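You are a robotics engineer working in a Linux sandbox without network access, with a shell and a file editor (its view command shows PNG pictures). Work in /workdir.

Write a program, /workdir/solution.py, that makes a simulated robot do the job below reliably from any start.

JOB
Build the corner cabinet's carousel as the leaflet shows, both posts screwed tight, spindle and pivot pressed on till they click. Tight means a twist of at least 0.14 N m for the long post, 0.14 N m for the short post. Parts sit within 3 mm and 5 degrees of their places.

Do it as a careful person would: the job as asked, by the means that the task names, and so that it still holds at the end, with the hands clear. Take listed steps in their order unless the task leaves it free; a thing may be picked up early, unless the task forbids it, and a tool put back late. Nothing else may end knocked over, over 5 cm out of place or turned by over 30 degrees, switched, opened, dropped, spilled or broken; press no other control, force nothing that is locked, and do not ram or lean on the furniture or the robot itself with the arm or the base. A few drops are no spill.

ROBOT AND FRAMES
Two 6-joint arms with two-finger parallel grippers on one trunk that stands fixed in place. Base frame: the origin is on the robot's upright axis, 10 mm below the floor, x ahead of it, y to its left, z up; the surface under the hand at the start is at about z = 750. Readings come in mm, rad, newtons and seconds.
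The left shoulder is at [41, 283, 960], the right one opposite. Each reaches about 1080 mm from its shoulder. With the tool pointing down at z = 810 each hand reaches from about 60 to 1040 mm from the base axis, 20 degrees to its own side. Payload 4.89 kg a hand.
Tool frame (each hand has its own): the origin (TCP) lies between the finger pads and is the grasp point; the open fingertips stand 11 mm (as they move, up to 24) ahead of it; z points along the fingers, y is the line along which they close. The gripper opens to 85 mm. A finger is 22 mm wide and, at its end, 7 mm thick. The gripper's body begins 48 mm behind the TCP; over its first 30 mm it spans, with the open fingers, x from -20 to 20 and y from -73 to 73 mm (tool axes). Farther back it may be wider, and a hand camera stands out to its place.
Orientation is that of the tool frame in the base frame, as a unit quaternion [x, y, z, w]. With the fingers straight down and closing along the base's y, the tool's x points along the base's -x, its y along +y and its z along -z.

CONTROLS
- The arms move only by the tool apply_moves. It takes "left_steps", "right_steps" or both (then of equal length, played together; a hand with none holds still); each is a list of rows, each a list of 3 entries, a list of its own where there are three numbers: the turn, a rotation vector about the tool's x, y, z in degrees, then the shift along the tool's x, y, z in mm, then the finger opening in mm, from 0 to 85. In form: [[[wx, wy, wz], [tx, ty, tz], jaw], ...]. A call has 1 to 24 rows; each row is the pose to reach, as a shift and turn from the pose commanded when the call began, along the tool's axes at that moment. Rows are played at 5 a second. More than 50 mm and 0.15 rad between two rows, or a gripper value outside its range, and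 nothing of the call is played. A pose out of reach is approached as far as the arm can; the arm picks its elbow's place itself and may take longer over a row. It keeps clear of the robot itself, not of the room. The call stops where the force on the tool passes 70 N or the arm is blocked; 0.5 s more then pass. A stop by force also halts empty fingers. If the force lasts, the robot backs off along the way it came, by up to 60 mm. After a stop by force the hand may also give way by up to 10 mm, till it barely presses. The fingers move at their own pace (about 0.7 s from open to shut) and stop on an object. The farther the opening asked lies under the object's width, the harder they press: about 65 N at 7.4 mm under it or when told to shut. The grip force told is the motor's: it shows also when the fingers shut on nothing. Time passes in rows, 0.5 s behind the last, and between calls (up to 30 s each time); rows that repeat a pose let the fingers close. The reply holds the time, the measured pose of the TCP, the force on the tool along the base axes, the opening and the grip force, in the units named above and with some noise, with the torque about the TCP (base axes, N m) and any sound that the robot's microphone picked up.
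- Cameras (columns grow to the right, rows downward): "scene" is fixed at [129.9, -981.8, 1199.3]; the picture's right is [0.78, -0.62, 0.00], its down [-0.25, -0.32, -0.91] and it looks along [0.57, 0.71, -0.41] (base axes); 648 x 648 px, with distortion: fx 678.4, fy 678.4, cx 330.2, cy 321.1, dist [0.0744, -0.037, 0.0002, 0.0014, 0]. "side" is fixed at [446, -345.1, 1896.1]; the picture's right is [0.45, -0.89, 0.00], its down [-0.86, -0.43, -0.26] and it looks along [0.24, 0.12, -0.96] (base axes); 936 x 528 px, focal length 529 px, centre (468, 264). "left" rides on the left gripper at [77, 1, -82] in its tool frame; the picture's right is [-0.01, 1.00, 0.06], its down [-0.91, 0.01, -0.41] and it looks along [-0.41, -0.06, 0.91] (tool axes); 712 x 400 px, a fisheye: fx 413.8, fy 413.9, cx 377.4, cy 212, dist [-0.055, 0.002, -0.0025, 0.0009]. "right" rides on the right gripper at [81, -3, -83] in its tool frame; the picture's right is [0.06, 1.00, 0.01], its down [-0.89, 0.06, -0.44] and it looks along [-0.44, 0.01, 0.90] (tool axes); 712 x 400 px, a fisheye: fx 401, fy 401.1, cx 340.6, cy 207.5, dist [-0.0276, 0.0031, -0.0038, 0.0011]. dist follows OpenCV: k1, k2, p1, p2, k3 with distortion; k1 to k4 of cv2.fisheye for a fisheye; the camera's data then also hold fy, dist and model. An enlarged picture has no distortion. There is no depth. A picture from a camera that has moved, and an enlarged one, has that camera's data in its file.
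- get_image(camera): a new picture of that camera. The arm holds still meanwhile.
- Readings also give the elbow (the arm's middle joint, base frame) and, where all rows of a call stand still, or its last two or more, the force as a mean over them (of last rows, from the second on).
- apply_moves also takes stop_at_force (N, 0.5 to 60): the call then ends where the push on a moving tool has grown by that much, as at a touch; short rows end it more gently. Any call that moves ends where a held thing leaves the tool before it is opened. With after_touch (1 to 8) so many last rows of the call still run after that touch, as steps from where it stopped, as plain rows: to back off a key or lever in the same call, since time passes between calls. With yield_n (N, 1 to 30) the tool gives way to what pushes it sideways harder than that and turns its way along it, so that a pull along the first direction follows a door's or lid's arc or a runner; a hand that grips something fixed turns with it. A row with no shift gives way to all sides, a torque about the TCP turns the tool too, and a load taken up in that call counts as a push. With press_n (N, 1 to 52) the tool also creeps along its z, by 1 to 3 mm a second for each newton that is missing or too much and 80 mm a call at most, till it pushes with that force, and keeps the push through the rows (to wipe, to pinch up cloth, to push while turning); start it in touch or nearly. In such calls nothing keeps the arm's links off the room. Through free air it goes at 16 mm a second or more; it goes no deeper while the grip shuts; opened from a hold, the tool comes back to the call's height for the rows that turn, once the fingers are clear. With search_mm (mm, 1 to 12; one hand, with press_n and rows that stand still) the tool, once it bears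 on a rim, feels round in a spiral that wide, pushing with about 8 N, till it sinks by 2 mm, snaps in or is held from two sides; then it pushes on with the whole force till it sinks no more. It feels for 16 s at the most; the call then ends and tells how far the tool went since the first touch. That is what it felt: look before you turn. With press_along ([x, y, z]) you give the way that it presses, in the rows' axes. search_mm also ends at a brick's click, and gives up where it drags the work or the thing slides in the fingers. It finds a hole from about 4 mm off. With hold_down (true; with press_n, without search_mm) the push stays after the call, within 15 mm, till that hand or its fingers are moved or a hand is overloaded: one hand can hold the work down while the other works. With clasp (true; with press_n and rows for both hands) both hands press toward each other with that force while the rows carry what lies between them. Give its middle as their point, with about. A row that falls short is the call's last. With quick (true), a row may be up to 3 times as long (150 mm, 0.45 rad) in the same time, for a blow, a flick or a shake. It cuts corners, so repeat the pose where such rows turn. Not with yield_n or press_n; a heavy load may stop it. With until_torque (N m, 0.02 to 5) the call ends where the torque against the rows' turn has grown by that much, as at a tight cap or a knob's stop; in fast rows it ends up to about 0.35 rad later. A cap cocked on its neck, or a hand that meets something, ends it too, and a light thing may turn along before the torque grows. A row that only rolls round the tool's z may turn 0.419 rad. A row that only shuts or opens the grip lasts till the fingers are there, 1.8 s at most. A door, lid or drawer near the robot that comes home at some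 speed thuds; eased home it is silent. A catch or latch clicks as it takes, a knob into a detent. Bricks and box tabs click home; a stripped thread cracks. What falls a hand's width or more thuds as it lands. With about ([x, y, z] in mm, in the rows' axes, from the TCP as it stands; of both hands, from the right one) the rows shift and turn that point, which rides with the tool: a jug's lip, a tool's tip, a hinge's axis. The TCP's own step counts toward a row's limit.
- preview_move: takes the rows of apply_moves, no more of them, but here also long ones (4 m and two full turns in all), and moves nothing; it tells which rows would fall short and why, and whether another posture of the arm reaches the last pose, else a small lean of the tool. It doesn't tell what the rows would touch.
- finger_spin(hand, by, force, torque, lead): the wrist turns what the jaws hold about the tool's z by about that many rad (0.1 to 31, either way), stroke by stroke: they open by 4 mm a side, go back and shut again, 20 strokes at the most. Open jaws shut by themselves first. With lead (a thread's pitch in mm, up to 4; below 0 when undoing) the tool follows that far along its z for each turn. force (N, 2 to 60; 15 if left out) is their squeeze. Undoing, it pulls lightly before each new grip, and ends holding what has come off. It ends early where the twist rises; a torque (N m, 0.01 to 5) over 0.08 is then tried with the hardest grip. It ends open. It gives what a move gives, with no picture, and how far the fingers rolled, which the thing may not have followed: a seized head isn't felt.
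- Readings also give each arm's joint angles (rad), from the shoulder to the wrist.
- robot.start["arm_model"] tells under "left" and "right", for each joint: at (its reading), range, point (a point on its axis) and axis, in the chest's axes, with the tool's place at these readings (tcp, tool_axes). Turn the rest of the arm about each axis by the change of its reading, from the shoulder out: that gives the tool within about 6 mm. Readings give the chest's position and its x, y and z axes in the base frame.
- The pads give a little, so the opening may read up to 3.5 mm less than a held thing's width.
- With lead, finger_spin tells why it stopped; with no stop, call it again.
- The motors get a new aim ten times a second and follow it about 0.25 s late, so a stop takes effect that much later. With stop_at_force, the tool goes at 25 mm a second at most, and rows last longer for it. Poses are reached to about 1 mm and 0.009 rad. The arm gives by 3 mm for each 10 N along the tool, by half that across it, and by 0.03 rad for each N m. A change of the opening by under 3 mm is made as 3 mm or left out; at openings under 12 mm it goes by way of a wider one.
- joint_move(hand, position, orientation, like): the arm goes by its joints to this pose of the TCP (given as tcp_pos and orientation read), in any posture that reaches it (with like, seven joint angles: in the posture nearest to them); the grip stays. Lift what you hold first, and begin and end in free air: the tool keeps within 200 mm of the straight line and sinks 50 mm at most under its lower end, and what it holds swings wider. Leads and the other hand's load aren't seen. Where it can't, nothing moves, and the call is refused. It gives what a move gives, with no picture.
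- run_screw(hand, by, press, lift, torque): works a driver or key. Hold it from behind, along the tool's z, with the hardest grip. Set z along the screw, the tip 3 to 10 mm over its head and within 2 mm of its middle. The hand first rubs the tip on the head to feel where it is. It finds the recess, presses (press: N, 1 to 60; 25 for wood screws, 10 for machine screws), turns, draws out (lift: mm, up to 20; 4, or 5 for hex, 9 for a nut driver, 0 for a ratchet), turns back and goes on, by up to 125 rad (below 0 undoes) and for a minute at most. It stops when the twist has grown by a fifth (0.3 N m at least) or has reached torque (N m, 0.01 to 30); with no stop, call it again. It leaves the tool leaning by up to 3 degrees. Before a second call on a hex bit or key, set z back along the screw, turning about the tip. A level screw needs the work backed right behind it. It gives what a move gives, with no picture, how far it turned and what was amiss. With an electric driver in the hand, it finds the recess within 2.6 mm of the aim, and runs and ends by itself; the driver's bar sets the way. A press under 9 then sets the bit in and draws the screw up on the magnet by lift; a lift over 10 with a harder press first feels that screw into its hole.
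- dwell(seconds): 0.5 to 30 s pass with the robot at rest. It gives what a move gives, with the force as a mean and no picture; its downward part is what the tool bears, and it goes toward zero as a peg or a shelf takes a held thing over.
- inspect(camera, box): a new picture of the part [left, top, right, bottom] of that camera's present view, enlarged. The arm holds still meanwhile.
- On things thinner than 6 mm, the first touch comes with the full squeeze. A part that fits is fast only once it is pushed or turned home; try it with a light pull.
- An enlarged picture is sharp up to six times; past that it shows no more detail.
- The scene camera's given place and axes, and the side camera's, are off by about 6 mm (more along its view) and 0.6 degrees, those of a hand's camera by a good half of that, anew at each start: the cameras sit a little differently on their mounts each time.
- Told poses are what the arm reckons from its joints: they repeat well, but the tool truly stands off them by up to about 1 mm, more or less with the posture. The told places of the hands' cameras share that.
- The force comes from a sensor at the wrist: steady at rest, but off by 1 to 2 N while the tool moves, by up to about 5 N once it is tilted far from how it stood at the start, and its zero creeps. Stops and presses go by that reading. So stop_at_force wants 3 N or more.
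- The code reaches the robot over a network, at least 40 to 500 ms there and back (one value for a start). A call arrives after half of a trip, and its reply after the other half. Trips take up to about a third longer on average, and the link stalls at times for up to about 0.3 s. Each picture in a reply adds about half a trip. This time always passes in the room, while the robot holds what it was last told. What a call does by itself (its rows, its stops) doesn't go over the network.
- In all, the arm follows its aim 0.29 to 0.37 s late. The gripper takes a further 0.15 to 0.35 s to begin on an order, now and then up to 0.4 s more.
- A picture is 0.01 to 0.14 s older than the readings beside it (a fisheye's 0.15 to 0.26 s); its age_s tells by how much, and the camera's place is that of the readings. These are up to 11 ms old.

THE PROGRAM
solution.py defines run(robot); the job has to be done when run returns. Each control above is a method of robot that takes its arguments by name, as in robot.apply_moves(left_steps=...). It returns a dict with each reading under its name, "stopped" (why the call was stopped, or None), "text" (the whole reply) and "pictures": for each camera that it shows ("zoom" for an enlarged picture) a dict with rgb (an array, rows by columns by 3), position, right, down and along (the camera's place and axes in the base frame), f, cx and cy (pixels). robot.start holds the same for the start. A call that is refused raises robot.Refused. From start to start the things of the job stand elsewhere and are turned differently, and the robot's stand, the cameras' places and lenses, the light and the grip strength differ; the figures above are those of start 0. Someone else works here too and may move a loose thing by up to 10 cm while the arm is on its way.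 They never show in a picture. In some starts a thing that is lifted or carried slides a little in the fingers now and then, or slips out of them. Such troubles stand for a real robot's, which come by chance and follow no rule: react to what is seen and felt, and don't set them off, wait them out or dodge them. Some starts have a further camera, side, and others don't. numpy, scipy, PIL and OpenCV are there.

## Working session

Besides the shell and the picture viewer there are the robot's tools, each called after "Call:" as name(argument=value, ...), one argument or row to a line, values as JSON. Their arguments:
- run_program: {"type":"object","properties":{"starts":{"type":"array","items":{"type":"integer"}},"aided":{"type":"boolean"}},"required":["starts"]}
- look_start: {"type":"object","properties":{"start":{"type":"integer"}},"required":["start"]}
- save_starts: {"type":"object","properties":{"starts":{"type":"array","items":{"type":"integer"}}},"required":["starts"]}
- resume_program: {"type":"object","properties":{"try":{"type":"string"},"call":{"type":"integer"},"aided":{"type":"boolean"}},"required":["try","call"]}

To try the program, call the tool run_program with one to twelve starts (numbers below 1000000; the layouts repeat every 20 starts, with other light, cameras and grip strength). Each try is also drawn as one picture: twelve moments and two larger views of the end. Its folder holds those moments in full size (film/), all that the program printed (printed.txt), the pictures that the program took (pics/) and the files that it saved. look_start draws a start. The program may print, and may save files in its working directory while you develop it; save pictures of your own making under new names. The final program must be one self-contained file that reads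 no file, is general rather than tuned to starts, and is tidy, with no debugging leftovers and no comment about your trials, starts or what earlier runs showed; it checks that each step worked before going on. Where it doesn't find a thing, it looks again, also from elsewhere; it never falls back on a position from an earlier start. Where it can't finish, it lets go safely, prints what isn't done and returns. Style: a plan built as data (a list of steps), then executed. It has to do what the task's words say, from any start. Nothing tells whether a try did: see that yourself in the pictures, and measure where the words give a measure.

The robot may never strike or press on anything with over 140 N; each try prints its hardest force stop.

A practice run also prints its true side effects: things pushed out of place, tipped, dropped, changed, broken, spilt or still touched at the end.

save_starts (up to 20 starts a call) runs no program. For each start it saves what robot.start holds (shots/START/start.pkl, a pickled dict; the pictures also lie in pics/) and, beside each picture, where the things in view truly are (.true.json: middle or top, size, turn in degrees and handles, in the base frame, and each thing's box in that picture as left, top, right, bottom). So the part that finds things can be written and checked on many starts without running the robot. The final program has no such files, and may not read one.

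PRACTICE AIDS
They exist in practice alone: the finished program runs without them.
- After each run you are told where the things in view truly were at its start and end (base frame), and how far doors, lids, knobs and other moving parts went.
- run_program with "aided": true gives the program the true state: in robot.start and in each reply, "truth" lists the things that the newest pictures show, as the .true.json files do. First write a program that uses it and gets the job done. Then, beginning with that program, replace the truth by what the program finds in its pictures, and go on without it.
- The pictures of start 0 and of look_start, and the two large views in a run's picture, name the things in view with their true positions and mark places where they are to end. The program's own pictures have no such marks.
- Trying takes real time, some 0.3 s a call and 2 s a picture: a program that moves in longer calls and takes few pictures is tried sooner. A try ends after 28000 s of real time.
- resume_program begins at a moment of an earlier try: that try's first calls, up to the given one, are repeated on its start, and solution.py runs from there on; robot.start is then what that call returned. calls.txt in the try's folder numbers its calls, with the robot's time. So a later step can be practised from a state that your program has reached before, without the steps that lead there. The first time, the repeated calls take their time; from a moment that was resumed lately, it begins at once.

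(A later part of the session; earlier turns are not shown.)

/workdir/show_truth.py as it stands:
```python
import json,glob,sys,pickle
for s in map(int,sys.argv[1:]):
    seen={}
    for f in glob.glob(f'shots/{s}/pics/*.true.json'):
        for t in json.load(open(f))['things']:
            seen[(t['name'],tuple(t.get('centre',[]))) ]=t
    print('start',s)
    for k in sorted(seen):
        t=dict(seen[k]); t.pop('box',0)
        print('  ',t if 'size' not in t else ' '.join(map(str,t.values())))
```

View /workdir/pics/side0.png

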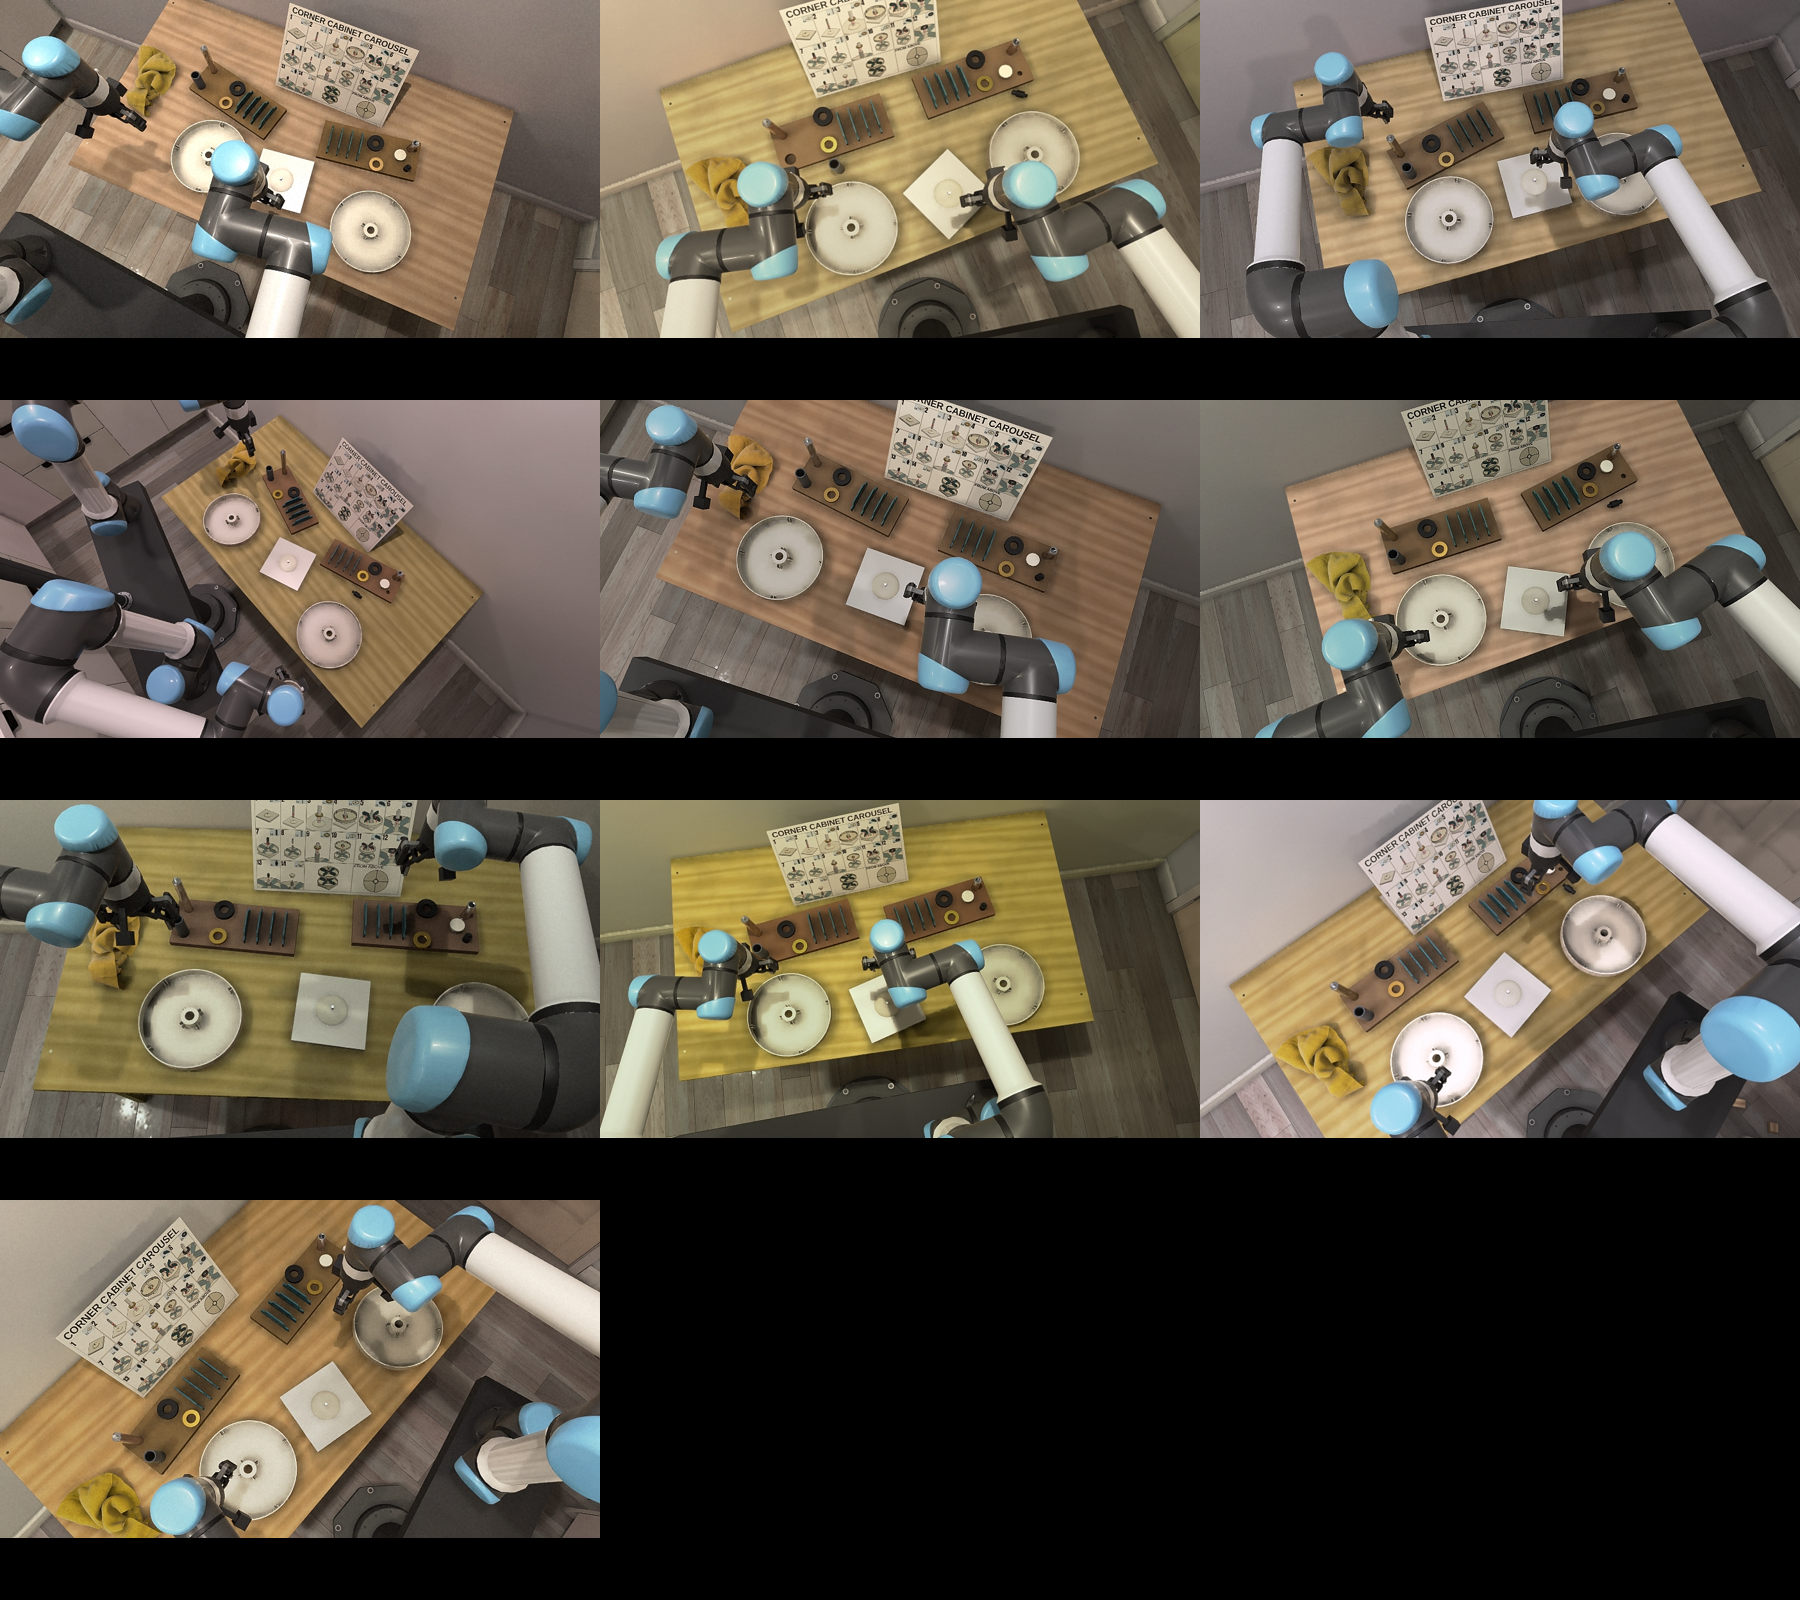

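View /workdir/pics/side1.png

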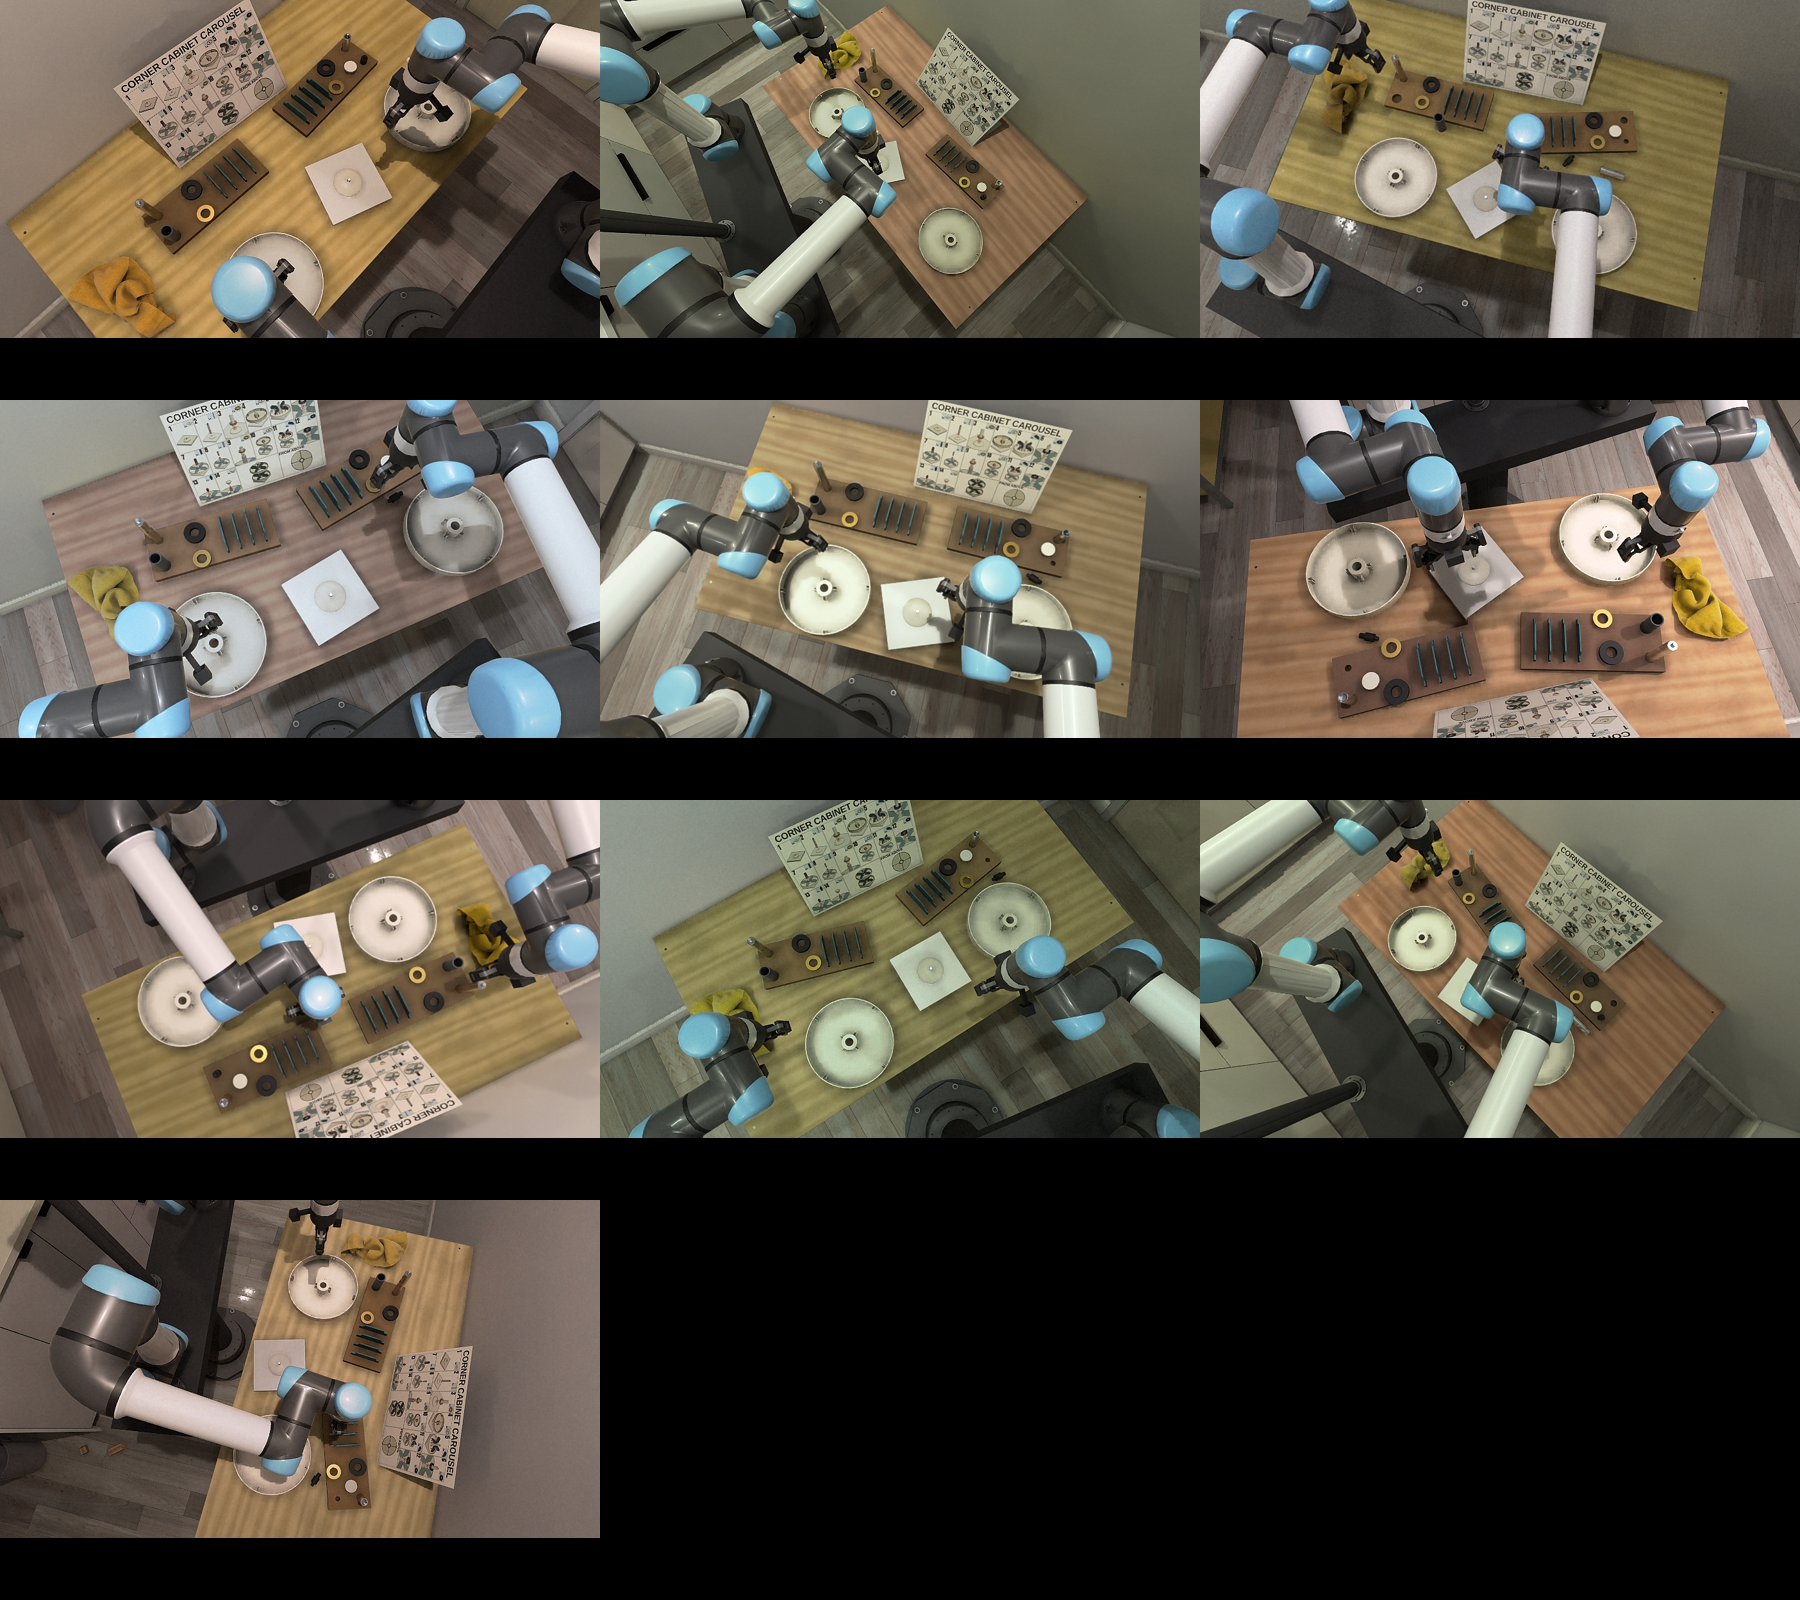

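```bash
cd /workdir; python3 show_truth.py $(seq 0 19) | grep -v -E "divider|lock ring|thrust|carousel shelf"; python3 -c "
import pickle
for s in range(20):
  d=pickle.load(open(f'shots/{s}/start.pkl','rb'))
  print(s,d['left_tcp_pos'],d['right_tcp_pos'],d['left_orientation'],d['chest position'],d['chest axes'][0],[ (k,v['rgb'].shape[:2],v['f']) for k,v in d['pictures'].items()])
"
```

```text
start 0
   carousel base [647.0, -164.0, 771.0] [186.0, 186.0, 43.0] 101.0 0 [750.0, 793.0]
   spacer sleeve [831.0, 262.0, 800.0] [32.0, 32.0, 93.0] 54.0 0 [754.0, 847.0]
start 1
   carousel base [578.0, -119.0, 755.0] [197.0, 197.0, 45.0] -56.0 0 [732.0, 777.0]
   spacer sleeve [717.0, 198.0, 781.0] [33.0, 33.0, 98.0] -104.0 0 [732.0, 830.0]
start 2
   carousel base [581.0, -82.0, 760.0] [195.0, 195.0, 45.0] 102.0 0 [738.0, 783.0]
   spacer sleeve [627.0, 311.0, 791.0] [33.0, 33.0, 98.0] -35.0 0 [742.0, 839.0]
start 3
   carousel base [616.0, -167.0, 760.0] [195.0, 195.0, 45.0] -56.0 0 [737.0, 782.0]
   spacer sleeve [750.0, 278.0, 790.0] [33.0, 33.0, 97.0] 0.0 0 [741.0, 839.0]
start 4
   carousel base [572.0, -64.0, 764.0] [188.0, 188.0, 43.0] 177.0 0 [742.0, 786.0]
   spacer sleeve [812.0, 276.0, 793.0] [32.0, 32.0, 94.0] 129.0 0 [746.0, 840.0]
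start 5
   carousel base [565.0, 27.0, 757.0] [198.0, 198.0, 46.0] 162.0 0 [734.0, 780.0]
   spacer sleeve [771.0, 426.0, 788.0] [34.0, 34.0, 99.0] 23.0 0 [738.0, 837.0]
start 6
   carousel base [448.0, -227.0, 760.0] [185.0, 185.0, 42.0] 78.0 0 [738.0, 781.0]
   spacer sleeve [695.0, 157.0, 788.0] [31.0, 31.0, 92.0] 6.0 0 [742.0, 834.0]
start 7
   carousel base [462.0, -170.0, 760.0] [199.0, 199.0, 46.0] -76.0 0 [737.0, 782.0]
   spacer sleeve [707.0, 219.0, 790.0] [34.0, 34.0, 99.0] 78.0 0 [741.0, 840.0]
start 8
   carousel base [581.0, -240.0, 765.0] [196.0, 196.0, 45.0] -94.0 0 [742.0, 787.0]
   spacer sleeve [882.0, 76.0, 795.0] [33.0, 33.0, 98.0] -137.0 0 [746.0, 844.0]
start 9
   carousel base [508.0, -249.0, 765.0] [190.0, 190.0, 44.0] -114.0 0 [743.0, 787.0]
   spacer sleeve [827.0, 115.0, 794.0] [32.0, 32.0, 95.0] 93.0 0 [747.0, 842.0]
start 10
   carousel base [602.0, -105.0, 759.0] [188.0, 188.0, 43.0] -21.0 0 [737.0, 780.0]
   spacer sleeve [840.0, 340.0, 788.0] [32.0, 32.0, 94.0] 34.0 0 [741.0, 835.0]
start 11
   carousel base [597.0, -20.0, 760.0] [188.0, 188.0, 43.0] 75.0 0 [738.0, 781.0]
   spacer sleeve [718.0, 402.0, 789.0] [32.0, 32.0, 94.0] 41.0 0 [742.0, 836.0]
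start 12
   carousel base [538.0, -29.0, 766.0] [188.0, 188.0, 43.0] -122.0 0 [744.0, 787.0]
   spacer sleeve [693.0, 216.0, 791.0] [32.0, 32.0, 94.0] 8.0 0 [744.0, 838.0]
start 13
   carousel base [505.0, -271.0, 770.0] [208.0, 208.0, 48.0] 177.0 0 [746.0, 794.0]
   spacer sleeve [857.0, 77.0, 802.0] [35.0, 35.0, 104.0] 113.0 0 [750.0, 854.0]
start 14
   carousel base [522.0, 6.0, 765.0] [209.0, 209.0, 48.0] -145.0 0 [741.0, 789.0]
   spacer sleeve [678.0, 457.0, 798.0] [36.0, 36.0, 105.0] -12.0 0 [745.0, 850.0]
start 15
   carousel base [473.0, -206.0, 766.0] [208.0, 208.0, 48.0] -73.0 0 [742.0, 790.0]
   spacer sleeve [802.0, 183.0, 799.0] [35.0, 35.0, 104.0] -61.0 0 [747.0, 851.0]
start 16
   carousel base [418.0, -96.0, 759.0] [202.0, 202.0, 47.0] 79.0 0 [735.0, 782.0]
   spacer sleeve [637.0, 293.0, 790.0] [34.0, 34.0, 101.0] -47.0 0 [739.0, 841.0]
start 17
   carousel base [662.0, -82.0, 753.0] [193.0, 193.0, 44.0] -82.0 0 [731.0, 775.0]
   spacer sleeve [829.0, 390.0, 783.0] [33.0, 33.0, 96.0] 176.0 0 [735.0, 831.0]
start 18
   carousel base [444.0, 61.0, 768.0] [193.0, 193.0, 44.0] -70.0 0 [746.0, 790.0]
   spacer sleeve [647.0, 474.0, 798.0] [33.0, 33.0, 96.0] -7.0 0 [750.0, 846.0]
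start 19
   carousel base [442.0, -254.0, 758.0] [199.0, 199.0, 46.0] -83.0 0 [735.0, 781.0]
   spacer sleeve [792.0, 101.0, 789.0] [34.0, 34.0, 99.0] -75.0 0 [739.0, 839.0]
0 [554.3, 215.0, 1082.2] [531.6, -178.9, 1081.9] [0.001, 1.0, -0.001, 0.001] [-0.1, -0.2, 960.2] [1.0, -0.0004, 0.0] [('scene', (648, 648), 678.4), ('right', (400, 712), 401.0), ('left', (400, 712), 413.8), ('side', (528, 936), 529.2)]
1 [618.5, 255.1, 999.4] [534.0, -169.3, 1030.4] [0.0, 1.0, 0.0, 0.001] [0.1, 0.1, 959.9] [1.0, 0.0, 0.0] [('scene', (648, 648), 538.1), ('right', (400, 712), 385.3), ('left', (400, 712), 382.0), ('side', (528, 936), 585.4)]
2 [705.4, 375.4, 1027.5] [547.1, -120.2, 1058.1] [0.0, 1.0, 0.0, 0.0] [0.2, -0.1, 960.2] [1.0, -0.0002, 0.0] [('scene', (648, 648), 603.5), ('right', (400, 712), 366.8), ('left', (400, 712), 377.7), ('side', (528, 936), 725.3)]
3 [657.1, 228.7, 1081.1] [399.8, -614.4, 1007.4] [0.0, 1.0, 0.0, 0.001] [0.0, -0.1, 960.0] [1.0, 0.0, 0.0] [('scene', (648, 648), 608.8), ('right', (400, 712), 400.3), ('left', (400, 712), 398.4), ('side', (528, 936), 410.3)]
4 [661.3, 352.9, 1012.0] [520.1, -208.8, 1094.2] [0.001, 1.0, 0.0, 0.0] [-0.3, -0.1, 960.1] [1.0, -0.0004, 0.0] [('scene', (648, 648), 652.0), ('right', (400, 712), 366.8), ('left', (400, 712), 375.2), ('side', (528, 936), 615.4)]
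5 [504.0, 380.3, 1042.9] [557.6, -61.5, 1055.3] [0.0, 1.0, 0.0, 0.0] [-0.1, 0.1, 960.0] [1.0, -0.0003, 0.0] [('scene', (648, 648), 560.1), ('right', (400, 712), 394.5), ('left', (400, 712), 387.7), ('side', (528, 936), 555.5)]
6 [540.3, 148.9, 1085.7] [649.1, -429.1, 1063.7] [0.0, 1.0, 0.0, -0.001] [0.0, 0.1, 960.1] [1.0, -0.0002, 0.0] [('scene', (648, 648), 657.4), ('right', (400, 712), 395.8), ('left', (400, 712), 377.9), ('side', (528, 936), 725.3)]
7 [569.9, 175.3, 1044.8] [525.0, -196.9, 1051.8] [-0.002, 1.0, 0.002, 0.002] [0.1, 0.1, 960.0] [1.0, -0.0001, 0.0] [('scene', (648, 648), 901.0), ('right', (400, 712), 403.4), ('left', (400, 712), 380.3), ('side', (528, 936), 725.3)]
8 [550.5, 105.6, 1015.1] [653.6, -465.5, 1076.6] [0.0, 1.0, 0.0, 0.0] [0.1, 0.1, 959.9] [1.0, 0.0, 0.0] [('scene', (648, 648), 615.7), ('right', (400, 712), 392.4), ('left', (400, 712), 406.1), ('side', (528, 936), 578.5)]
9 [605.0, 75.2, 1015.6] [585.9, -469.8, 1012.2] [0.0, 1.0, 0.0, 0.0] [0.1, -0.0, 960.2] [1.0, 0.0001, 0.0] [('scene', (648, 648), 892.1), ('right', (400, 712), 395.3), ('left', (400, 712), 375.3), ('side', (528, 936), 625.6)]
10 [527.8, 274.0, 1081.7] [594.1, -255.5, 986.7] [0.0, 1.0, 0.0, 0.0] [-0.0, 0.1, 960.0] [1.0, 0.0, 0.0] [('scene', (648, 648), 559.6), ('right', (400, 712), 376.4), ('left', (400, 712), 390.1), ('side', (528, 936), 628.6)]
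11 [573.3, 338.3, 1022.0] [554.7, -82.1, 1054.5] [0.001, 1.0, 0.0, 0.0] [-0.1, 0.1, 960.0] [1.0, -0.0005, 0.0] [('scene', (648, 648), 660.2), ('right', (400, 712), 382.8), ('left', (400, 712), 383.6), ('side', (528, 936), 420.3)]
12 [666.7, 395.6, 1089.7] [586.5, -110.8, 1062.7] [0.001, 1.0, 0.0, 0.001] [-0.1, -0.2, 960.1] [1.0, -0.0002, 0.0] [('scene', (648, 648), 628.3), ('right', (400, 712), 387.0), ('left', (400, 712), 390.5), ('side', (528, 936), 725.3)]
13 [556.6, 66.8, 1088.0] [621.1, -514.2, 1074.2] [0.0, 1.0, 0.0, 0.0] [-0.0, 0.1, 960.0] [1.0, 0.0002, 0.0] [('scene', (648, 648), 539.5), ('right', (400, 712), 414.1), ('left', (400, 712), 382.0), ('side', (528, 936), 643.1)]
14 [521.6, 346.8, 1014.5] [554.1, -87.3, 1069.5] [0.0, 1.0, 0.001, 0.0] [0.1, 0.1, 959.9] [1.0, 0.0001, 0.0] [('scene', (648, 648), 553.5), ('right', (400, 712), 402.5), ('left', (400, 712), 393.3), ('side', (528, 936), 554.6)]
15 [661.1, 160.8, 1002.5] [562.6, -267.3, 1092.8] [0.001, 1.0, -0.001, 0.0] [-0.2, 0.1, 959.8] [1.0, 0.0, 0.0] [('scene', (648, 648), 652.7), ('right', (400, 712), 377.7), ('left', (400, 712), 378.9), ('side', (528, 936), 656.9)]
16 [676.9, 265.2, 1061.1] [597.8, -160.5, 1008.3] [0.002, 1.0, -0.001, 0.001] [0.1, -0.0, 959.8] [1.0, -0.0003, 0.0] [('scene', (648, 648), 693.8), ('right', (400, 712), 373.6), ('left', (400, 712), 395.3), ('side', (528, 936), 606.0)]
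17 [613.6, 390.7, 993.6] [526.3, -193.0, 984.0] [0.0, 1.0, 0.0, 0.0] [0.0, 0.2, 959.9] [1.0, -0.0003, 0.0] [('scene', (648, 648), 590.9), ('right', (400, 712), 393.0), ('left', (400, 712), 392.1), ('side', (528, 936), 561.0)]
18 [552.4, 399.5, 1104.1] [560.6, 12.6, 1041.8] [0.001, 1.0, 0.0, 0.0] [0.0, 0.1, 960.1] [1.0, -0.0005, 0.0] [('scene', (648, 648), 617.6), ('right', (400, 712), 401.6), ('left', (400, 712), 386.6), ('side', (528, 936), 452.5)]
19 [550.6, 106.9, 1026.9] [646.6, -420.0, 993.2] [0.0, 1.0, -0.001, 0.0] [-0.1, 0.0, 959.9] [1.0, 0.0, 0.0] [('scene', (648, 648), 551.9), ('right', (400, 712), 396.7), ('left', (400, 712), 405.2), ('side', (528, 936), 468.6)]
```

```bash
cd /workdir; mkdir -p dev; cat > dev/base0.py <<'E'
import numpy as np, pickle, time, cv2
from scipy.spatial.transform import Rotation as Rot
DOWN=np.array([[-1.,0,0],[0,1,0],[0,0,-1]])
def rz(a): return Rot.from_euler('z',a,degrees=True).as_matrix()
def ry(a): return Rot.from_euler('y',a,degrees=True).as_matrix()
def rx(a): return Rot.from_euler('x',a,degrees=True).as_matrix()
class Bot:
    def __init__(s,robot):
        s.r=robot; s.last=robot.start; s.jaw={h:min(85,s.last[h+'_opening']) for h in('left','right')}; s.n=0
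    def pose(s,h):
        return np.array(s.last[h+'_tcp_pos']),Rot.from_quat(s.last[h+'_orientation']).as_matrix()
    def call(s,name,**k):
        r=getattr(s.r,name)(**k)
        if 'left_tcp_pos' in r: s.last=r
        return r
    def go(s,h,p,R=None,jaw=None,step=45,rstep=0.14,**k):
        if jaw is not None: s.jaw[h]=jaw
        while True:
            p0,R0=s.pose(h)
            if R is None: R=R0
            d=R0.T@(np.array(p,float)-p0); w=Rot.from_matrix(R0.T@R).as_rotvec()
            n=int(max(1,np.ceil(np.linalg.norm(d)/step),np.ceil(np.linalg.norm(w)/rstep)))
            rows=[[list(np.degrees(w)*i/n),list(d*i/n),s.jaw[h]] for i in range(1,min(n,24)+1)]
            r=s.call('apply_moves',**{h+'_steps':rows},**k)
            if n<=24 or r['stopped']: break
        p1,R1=s.pose(h)
        print(h,'go',np.round(p,1),'err',np.round(p1-p,2),np.round(np.degrees(Rot.from_matrix(R1@R.T).as_rotvec()),2),'t',r['t'],'F',r[h+'_force'],'T',r[h+'_ft_torque'],'open',r[h+'_opening'],r[h+'_grip_force'],r['stopped'],list(r['pictures']))
        return r
    def shot(s,cam,name,box=None):
        r=s.call('get_image',camera=cam) if box is None else s.call('inspect',camera=cam,box=box)
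        pic=list(r['pictures'].values())[0]
        pickle.dump(dict(pic=pic,truth=r.get('truth'),pose={h:s.pose(h) for h in('left','right')}),open(name+'.pkl','wb'))
        return r
E
cat > dev/e1.py <<'E'
def run(robot):
    b=Bot(robot)
    print(robot.start.get('truth'))
    r=b.shot('side','leaf_side',[430,0,660,190]); print(r['text']); print({k:(v if k!='rgb' else v.shape) for k,v in r['pictures']['zoom'].items()})
    r=b.go('left',[600,350,1080]); print(r['text'])
    r=b.go('right',[780,-140,1010],ry(-50)@DOWN)
    r=b.shot('right','leaf'); print(r['text'])
    for i,box in enumerate([[150,0,550,300],[150,20,350,150],[330,20,530,150],[150,120,350,250],[330,120,530,250],[150,200,350,330],[330,200,530,330]]):
        r=b.shot('right',f'leaf{i}',box); print({k:(v if k!='rgb' else v.shape) for k,v in r['pictures']['zoom'].items()})
    r=b.go('right',[800,-480,930],ry(-10)@DOWN)
    r=b.shot('right','tray_r'); print(r.get('truth'))
    r=b.go('left',[780,220,980],ry(-10)@DOWN)
    r=b.shot('left','tray_l'); print(r.get('truth'))
    b.shot('scene','sc1',[440,280,620,400])
    b.shot('scene','sc2',[180,150,340,300])
    b.shot('scene','sc3',[280,350,520,520])
    b.shot('scene','sc4',[200,290,310,360])
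E
cat dev/base0.py dev/e1.py > solution.py
```

```text
(no output)
```

Call:
run_program(
  starts=[0],
  aided=true,
)

```text
start 0: the program ran to its end; ended at 17 s after 19 calls; force stops 0; side effects: none; picture: runs/002_start0/film.png
truly, at the start (base frame, mm): carousel base middle [647.0, -164.0, 771.0], turned 101.0 degrees; thrust bearing middle [809.0, 144.0, 775.0], turned 42.0 degrees; carousel shelf middle [611.0, 96.0, 769.0], turned -79.0 degrees; shelf divider middle [825.0, -18.0, 779.0], turned 171.0 degrees; shelf divider middle [831.0, 16.0, 779.0], turned 171.0 degrees; shelf divider middle [836.0, 51.0, 779.0], turned 171.0 degrees; shelf divider middle [841.0, 86.0, 779.0], turned 171.0 degrees; lock ring middle [878.0, 135.0, 776.0], turned 173.0 degrees; spacer sleeve middle [831.0, 262.0, 800.0], turned 54.0 degrees; thrust bearing middle [839.0, -430.0, 775.0], turned 7.0 degrees; carousel shelf middle [626.0, -502.0, 769.0], turned -17.0 degrees; shelf divider middle [851.0, -251.0, 779.0], turned -168.0 degrees; shelf divider middle [858.0, -285.0, 779.0], turned -168.0 degrees; shelf divider middle [866.0, -320.0, 779.0], turned -168.0 degrees; shelf divider middle [873.0, -355.0, 779.0], turned -168.0 degrees; lock ring middle [909.0, -399.0, 776.0], turned 111.0 degrees
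truly, at the end (base frame, mm): carousel base middle [647.0, -164.0, 771.0], turned 101.0 degrees; thrust bearing middle [809.0, 144.0, 775.0], turned 42.0 degrees; carousel shelf middle [611.0, 96.0, 769.0], turned -79.0 degrees; shelf divider middle [825.0, -18.0, 779.0], turned 171.0 degrees; shelf divider middle [831.0, 16.0, 779.0], turned 171.0 degrees; shelf divider middle [836.0, 51.0, 779.0], turned 171.0 degrees; shelf divider middle [841.0, 86.0, 779.0], turned 171.0 degrees; lock ring middle [878.0, 135.0, 776.0], turned 173.0 degrees; spacer sleeve middle [831.0, 262.0, 800.0], turned 54.0 degrees; thrust bearing middle [839.0, -430.0, 775.0], turned 7.0 degrees; carousel shelf middle [626.0, -502.0, 769.0], turned -17.0 degrees; shelf divider middle [851.0, -251.0, 779.0], turned -168.0 degrees; shelf divider middle [858.0, -285.0, 779.0], turned -168.0 degrees; shelf divider middle [866.0, -320.0, 779.0], turned -168.0 degrees; shelf divider middle [873.0, -355.0, 779.0], turned -168.0 degrees; lock ring middle [909.0, -399.0, 776.0], turned 111.0 degrees
0, 58.0, 11.0], 'yaw': 111.0, 'tilt': 0, 'foot_top_z': [770.0, 782.0]}]
left go [780 220 980] err [-0.4  1.1  0.2] [ 0.24  0.02 -0.09] t 15.0 F [-0.5, -0.8, -0.6] T [0.09, -0.08, 0.02] open 85.3 0.2 None []
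[{'name': 'carousel base', 'centre': [647.0, -164.0, 771.0], 'size': [186.0, 186.0, 43.0], 'yaw': 101.0, 'tilt': 0, 'foot_top_z': [750.0, 793.0]}, {'name': 'thrust bearing', 'centre': [809.0, 144.0, 775.0], 'size': [48.0, 48.0, 9.0], 'yaw': 42.0, 'tilt': 0, 'foot_top_z': [770.0, 780.0]}, {'name': 'carousel shelf', 'centre': [611.0, 96.0, 769.0], 'size': [261.0, 261.0, 37.0], 'yaw': -79.0, 'tilt': 0, 'foot_top_z': [750.0, 787.0]}, {'name': 'shelf divider', 'centre': [825.0, -18.0, 779.0], 'size': [103.0, 4.0, 50.0], 'yaw': 171.0, 'tilt': 0, 'foot_top_z': [754.0, 804.0]}, {'name': 'shelf divider', 'centre': [831.0, 16.0, 779.0], 'size': [103.0, 4.0, 50.0], 'yaw': 171.0, 'tilt': 0, 'foot_top_z': [754.0, 804.0]}, {'name': 'shelf divider', 'centre': [836.0, 51.0, 779.0], 'size': [103.0, 4.0, 50.0], 'yaw': 171.0, 'tilt': 0, 'foot_top_z': [754.0, 804.0]}, {'name': 'shelf divider', 'centre': [841.0, 86.0, 779.0], 'size': [103.0, 4.0, 50.0], 'yaw': 171.0, 'tilt': 0, 'foot_top_z': [754.0, 804.0]}, {'name': 'lock ring', 'centre': [878.0, 135.0, 776.0], 'size': [58.0, 58.0, 11.0], 'yaw': 173.0, 'tilt': 0, 'foot_top_z': [770.0, 782.0]}, {'name': 'spacer sleeve', 'centre': [831.0, 262.0, 800.0], 'size': [32.0, 32.0, 93.0], 'yaw': 54.0, 'tilt': 0, 'foot_top_z': [754.0, 847.0]}, {'name': 'thrust bearing', 'centre': [839.0, -430.0, 775.0], 'size': [48.0, 48.0, 9.0], 'yaw': 7.0, 'tilt': 0, 'foot_top_z': [770.0, 780.0]}, {'name': 'carousel shelf', 'centre': [626.0, -502.0, 769.0], 'size': [261.0, 261.0, 37.0], 'yaw': -17.0, 'tilt': 0, 'foot_top_z': [750.0, 787.0]}, {'name': 'shelf divider', 'centre': [851.0, -251.0, 779.0], 'size': [103.0, 4.0, 50.0], 'yaw': -168.0, 'tilt': 0, 'foot_top_z': [754.0, 804.0]}, {'name': 'shelf divider', 'centre': [858.0, -285.0, 779.0], 'size': [103.0, 4.0, 50.0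], 'yaw': -168.0, 'tilt': 0, 'foot_top_z': [754.0, 804.0]}, {'name': 'shelf divider', 'centre': [866.0, -320.0, 779.0], 'size': [103.0, 4.0, 50.0], 'yaw': -168.0, 'tilt': 0, 'foot_top_z': [754.0, 804.0]}, {'name': 'shelf divider', 'centre': [873.0, -355.0, 779.0], 'size': [103.0, 4.0, 50.0], 'yaw': -168.0, 'tilt': 0, 'foot_top_z': [754.0, 804.0]}, {'name': 'lock ring', 'centre': [909.0, -399.0, 776.0], 'size': [58.0, 58.0, 11.0], 'yaw': 111.0, 'tilt': 0, 'foot_top_z': [770.0, 782.0]}]
```

```bash
cd /workdir; ls runs/002_start0 runs/002_start0/pics; cut -c1-300 runs/002_start0/printed.txt; cat runs/002_start0/calls.txt | cut -c1-200
```

```text
runs/002_start0:
calls.txt
film
film.png
leaf.pkl
leaf0.pkl
leaf1.pkl
leaf2.pkl
leaf3.pkl
leaf4.pkl
leaf5.pkl
leaf6.pkl
leaf_side.pkl
pics
printed.txt
sc1.pkl
sc2.pkl
sc3.pkl
sc4.pkl
solution.py
tray_l.pkl
tray_r.pkl

runs/002_start0/pics:
000_left.json
000_left.png
000_right.json
000_right.png
000_scene.json
000_scene.png
000_side.json
000_side.png
001_zoom.json
001_zoom.png
005_right.json
005_right.png
006_zoom.json
006_zoom.png
007_zoom.json
007_zoom.png
008_zoom.json
008_zoom.png
009_zoom.json
009_zoom.png
010_zoom.json
010_zoom.png
011_zoom.json
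011_zoom.png
012_zoom.json
012_zoom.png
015_right.json
015_right.png
017_left.json
017_left.png
018_zoom.json
018_zoom.png
019_zoom.json
019_zoom.png
020_zoom.json
020_zoom.png
022_zoom.json
022_zoom.png
[{'name': 'carousel base', 'centre': [647.0, -164.0, 771.0], 'size': [186.0, 186.0, 43.0], 'yaw': 101.0, 'tilt': 0, 'foot_top_z': [750.0, 793.0]}, {'name': 'thrust bearing', 'centre': [809.0, 144.0, 775.0], 'size': [48.0, 48.0, 9.0], 'yaw': 42.0, 'tilt': 0, 'foot_top_z': [770.0, 780.0]}, {'name': 'c
2.78 times; it has an f, cx and cy of its own
{'position': array([ 446. , -345.1, 1896.1]), 'right': array([ 0.4468, -0.8946,  0.    ]), 'down': array([-0.8632, -0.4311, -0.2628]), 'along': array([ 0.2351,  0.1174, -0.9648]), 'f': 1470.7, 'cx': 254.0, 'cy': 733.6, 'age_s': 0.017, 'rgb': (528, 936, 3)}
left go [ 600  350 1080] err [-0.4  1.  -0.3] [-0.11  0.11 -0.11] t 2.1 F [-0.5, 0.0, -0.1] T [-0.01, -0.07, 0.01] open 85.3 0.0 None []
t: 2.1
left_tcp_pos: [599.6, 351.0, 1079.7]
left_orientation: [0.002, 1.0, -0.002, 0.0]
left_force: [-0.5, 0.0, -0.1]
left_ft_torque: [-0.01, -0.07, 0.01]
left_opening: 85.3
left_grip_force: 0.0
left_joint angles: [-0.124, 0.094, 0.0, 1.634, 1.728, 1.567, -0.126]
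left_elbow: [99.9, 418.1, 1382.7]
right_tcp_pos: [531.6, -178.9, 1081.9]
right_orientation: [0.001, 1.0, 0.0, -0.001]
right_force: [0.1, 0.0, 0.1]
right_ft_torque: [0.0, 0.0, 0.0]
right_opening: 85.3
right_grip_force: 0.0
right_joint angles: [0.216, 0.059, 0.0, 1.665, 1.724, 1.571, 0.218]
right_elbow: [83.0, -407.9, 1383.9]
left joints allow a turn about the tool's z of: [2.793, -3.142]
chest position: [-0.1, -0.2, 960.2]
chest axes: [[1.0, 0.0, 0.0], [0.0, 1.0, 0.0001], [0.0, -0.0001, 1.0]]
right go [ 780 -140 1010] err [ 0.4 -0.4  0.6] [0.1  0.1  0.05] t 5.2 F [-0.9, 0.8, 0.8] T [-0.06, 0.02, -0.15] open 85.3 0.0 None []
taken
{'position': array([ 664.9, -142.9, 1002.1]), 'right': array([-0.0295,  0.9982, -0.0526]), 'down': array([0.238 , 0.0581, 0.9696]), 'along': array([ 0.9708,  0.0161, -0.2393]), 'f': 573.9, 'cx': 335.0, 'cy': 467.3, 'age_s': 0.207, 'rgb': (712, 712, 3)}
{'position': array([ 664.9, -142.9, 1002.1]), 'right': array([-0.0295,  0.9982, -0.0526]), 'down': array([0.238 , 0.0581, 0.9696]), 'along': array([ 0.9708,  0.0161, -0.2392]), 'f': 1194.7, 'cx': 681.5, 'cy': 777.3, 'age_s': 0.197, 'rgb': (712, 712, 3)}
{'position': array([ 664.9, -142.9, 1002.1]), 'right': array([-0.0295,  0.9982, -0.0526]), 'down': array([0.238 , 0.0581, 0.9696]), 'along': array([ 0.9708,  0.0161, -0.2393]), 'f': 1197.3, 'cx': 34.1, 'cy': 777.7, 'age_s': 0.197, 'rgb': (712, 712, 3)}
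{'position': array([ 664.9, -142.9, 1002.1]), 'right': array([-0.0295,  0.9982, -0.0526]), 'down': array([0.238 , 0.0581, 0.9696]), 'along': array([ 0.9708,  0.0161, -0.2393]), 'f': 1289.4, 'cx': 681.3, 'cy': 437.4, 'age_s': 0.19, 'rgb': (712, 712, 3)}
{'position': array([ 664.9, -142.9, 1002.1]), 'right': array([-0.0295,  0.9982, -0.0526]), 'down': array([0.238 , 0.0581, 0.9696]), 'along': array([ 0.9708,  0.0161, -0.2393]), 'f': 1290.4, 'cx': 34.4, 'cy': 437.2, 'age_s': 0.183, 'rgb': (712, 712, 3)}
{'position': array([ 664.9, -142.9, 1002.1]), 'right': array([-0.0295,  0.9982, -0.0526]), 'down': array([0.238 , 0.0581, 0.9696]), 'along': array([ 0.9708,  0.0161, -0.2393]), 'f': 1263.8, 'cx': 681.4, 'cy': 150.1, 'age_s': 0.199, 'rgb': (712, 712, 3)}
{'position': array([ 664.9, -142.9, 1002.1]), 'right': array([-0.0295,  0.9982, -0.0526]), 'down': array([0.238 , 0.0581, 0.9696]), 'along': array([ 0.9708,  0.0161, -0.2393]), 'f': 1265.8, 'cx': 34.4, 'cy': 150.0, 'age_s': 0.182, 'rgb': (712, 712, 3)}
right go [ 800 -480  930] err [ 0.3 -0.6  1. ] [ 0.1  -0.33  0.12] t 11.5 F [0.2, 0.3, 0.0] T [-0.04, 0.05, -0.03] open 85.3 0.2 None []
[{'name': 'carousel base', 'centre': [647.0, -164.0, 771.0], 'size': [186.0, 186.0, 43.0], 'yaw': 101.0, 'tilt': 0, 'foot_top_z': [750.0, 793.0]}, {'name': 'thrust bearing', 'centre': [809.0, 144.0, 775.0], 'size': [48.0, 48.0, 9.0], 'yaw': 42.0, 'tilt': 0, 'foot_top_z': [770.0, 780.0]}, {'name': 'c
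left go [780 220 980] err [-0.4  1.1  0.2] [ 0.24  0.02 -0.09] t 15.0 F [-0.5, -0.8, -0.6] T [0.09, -0.08, 0.02] open 85.3 0.2 None []
[{'name': 'carousel base', 'centre': [647.0, -164.0, 771.0], 'size': [186.0, 186.0, 43.0], 'yaw': 101.0, 'tilt': 0, 'foot_top_z': [750.0, 793.0]}, {'name': 'thrust bearing', 'centre': [809.0, 144.0, 775.0], 'size': [48.0, 48.0, 9.0], 'yaw': 42.0, 'tilt': 0, 'foot_top_z': [770.0, 780.0]}, {'name': 'c
1 0.2 s inspect
2 2.1 s apply_moves
3 5.2 s apply_moves
4 5.5 s get_image
5 6.0 s inspect
6 6.5 s inspect
7 7.0 s inspect
8 7.4 s inspect
9 7.9 s inspect
10 8.3 s inspect
11 8.9 s inspect
12 11.5 s apply_moves
13 11.9 s get_image
14 15.0 s apply_moves
15 15.3 s get_image
16 15.7 s inspect
17 16.2 s inspect
18 16.6 s inspect
19 17.1 s inspect
```

View /workdir/runs/002_start0/pics/006_zoom.png

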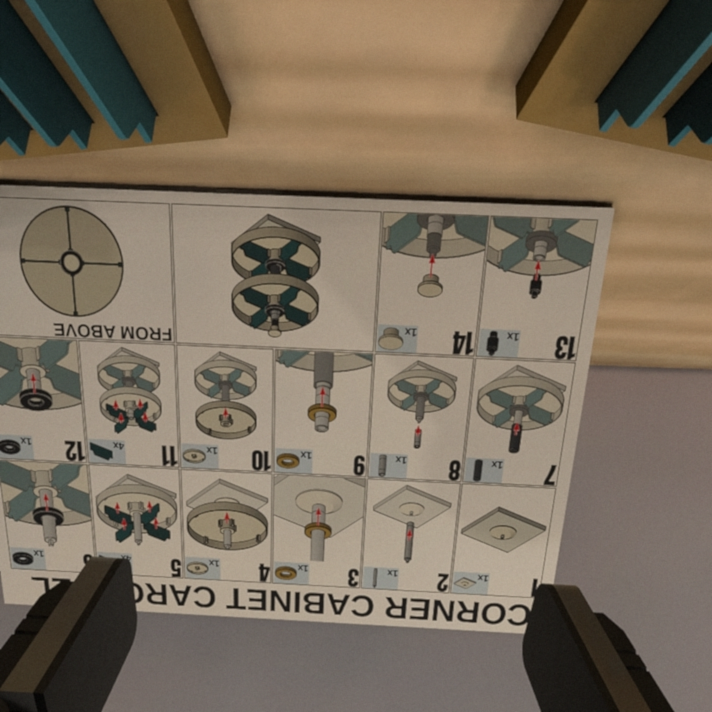

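```bash
cd /workdir; cat > mont.py <<'E'
import sys
from PIL import Image, ImageDraw
# mont.py out cols width files...
out,cols,w=sys.argv[1],int(sys.argv[2]),int(sys.argv[3])
ims=[Image.open(f).convert('RGB') for f in sys.argv[4:]]
ims=[i.resize((w,int(w*i.size[1]/i.size[0])),Image.LANCZOS) for i in ims]
for i,f in zip(ims,sys.argv[4:]): ImageDraw.Draw(i).text((3,3),f[-36:],fill=(255,0,255))
rows=[ims[i:i+cols] for i in range(0,len(ims),cols)]
hs=[max(i.size[1] for i in r) for r in rows]
M=Image.new('RGB',(cols*w,sum(hs)))
y=0
for r,h in zip(rows,hs):
    for k,i in enumerate(r): M.paste(i,(k*w,y))
    y+=h
M.save(out)
E
P=runs/002_start0/pics; python3 mont.py pics/a.png 2 712 $P/009_zoom.png $P/010_zoom.png $P/011_zoom.png $P/012_zoom.png;  python3 mont.py pics/b.png 2 712 $P/015_right.png $P/017_left.png $P/018_zoom.png $P/019_zoom.png $P/020_zoom.png $P/022_zoom.png
```

```text
(no output)
```

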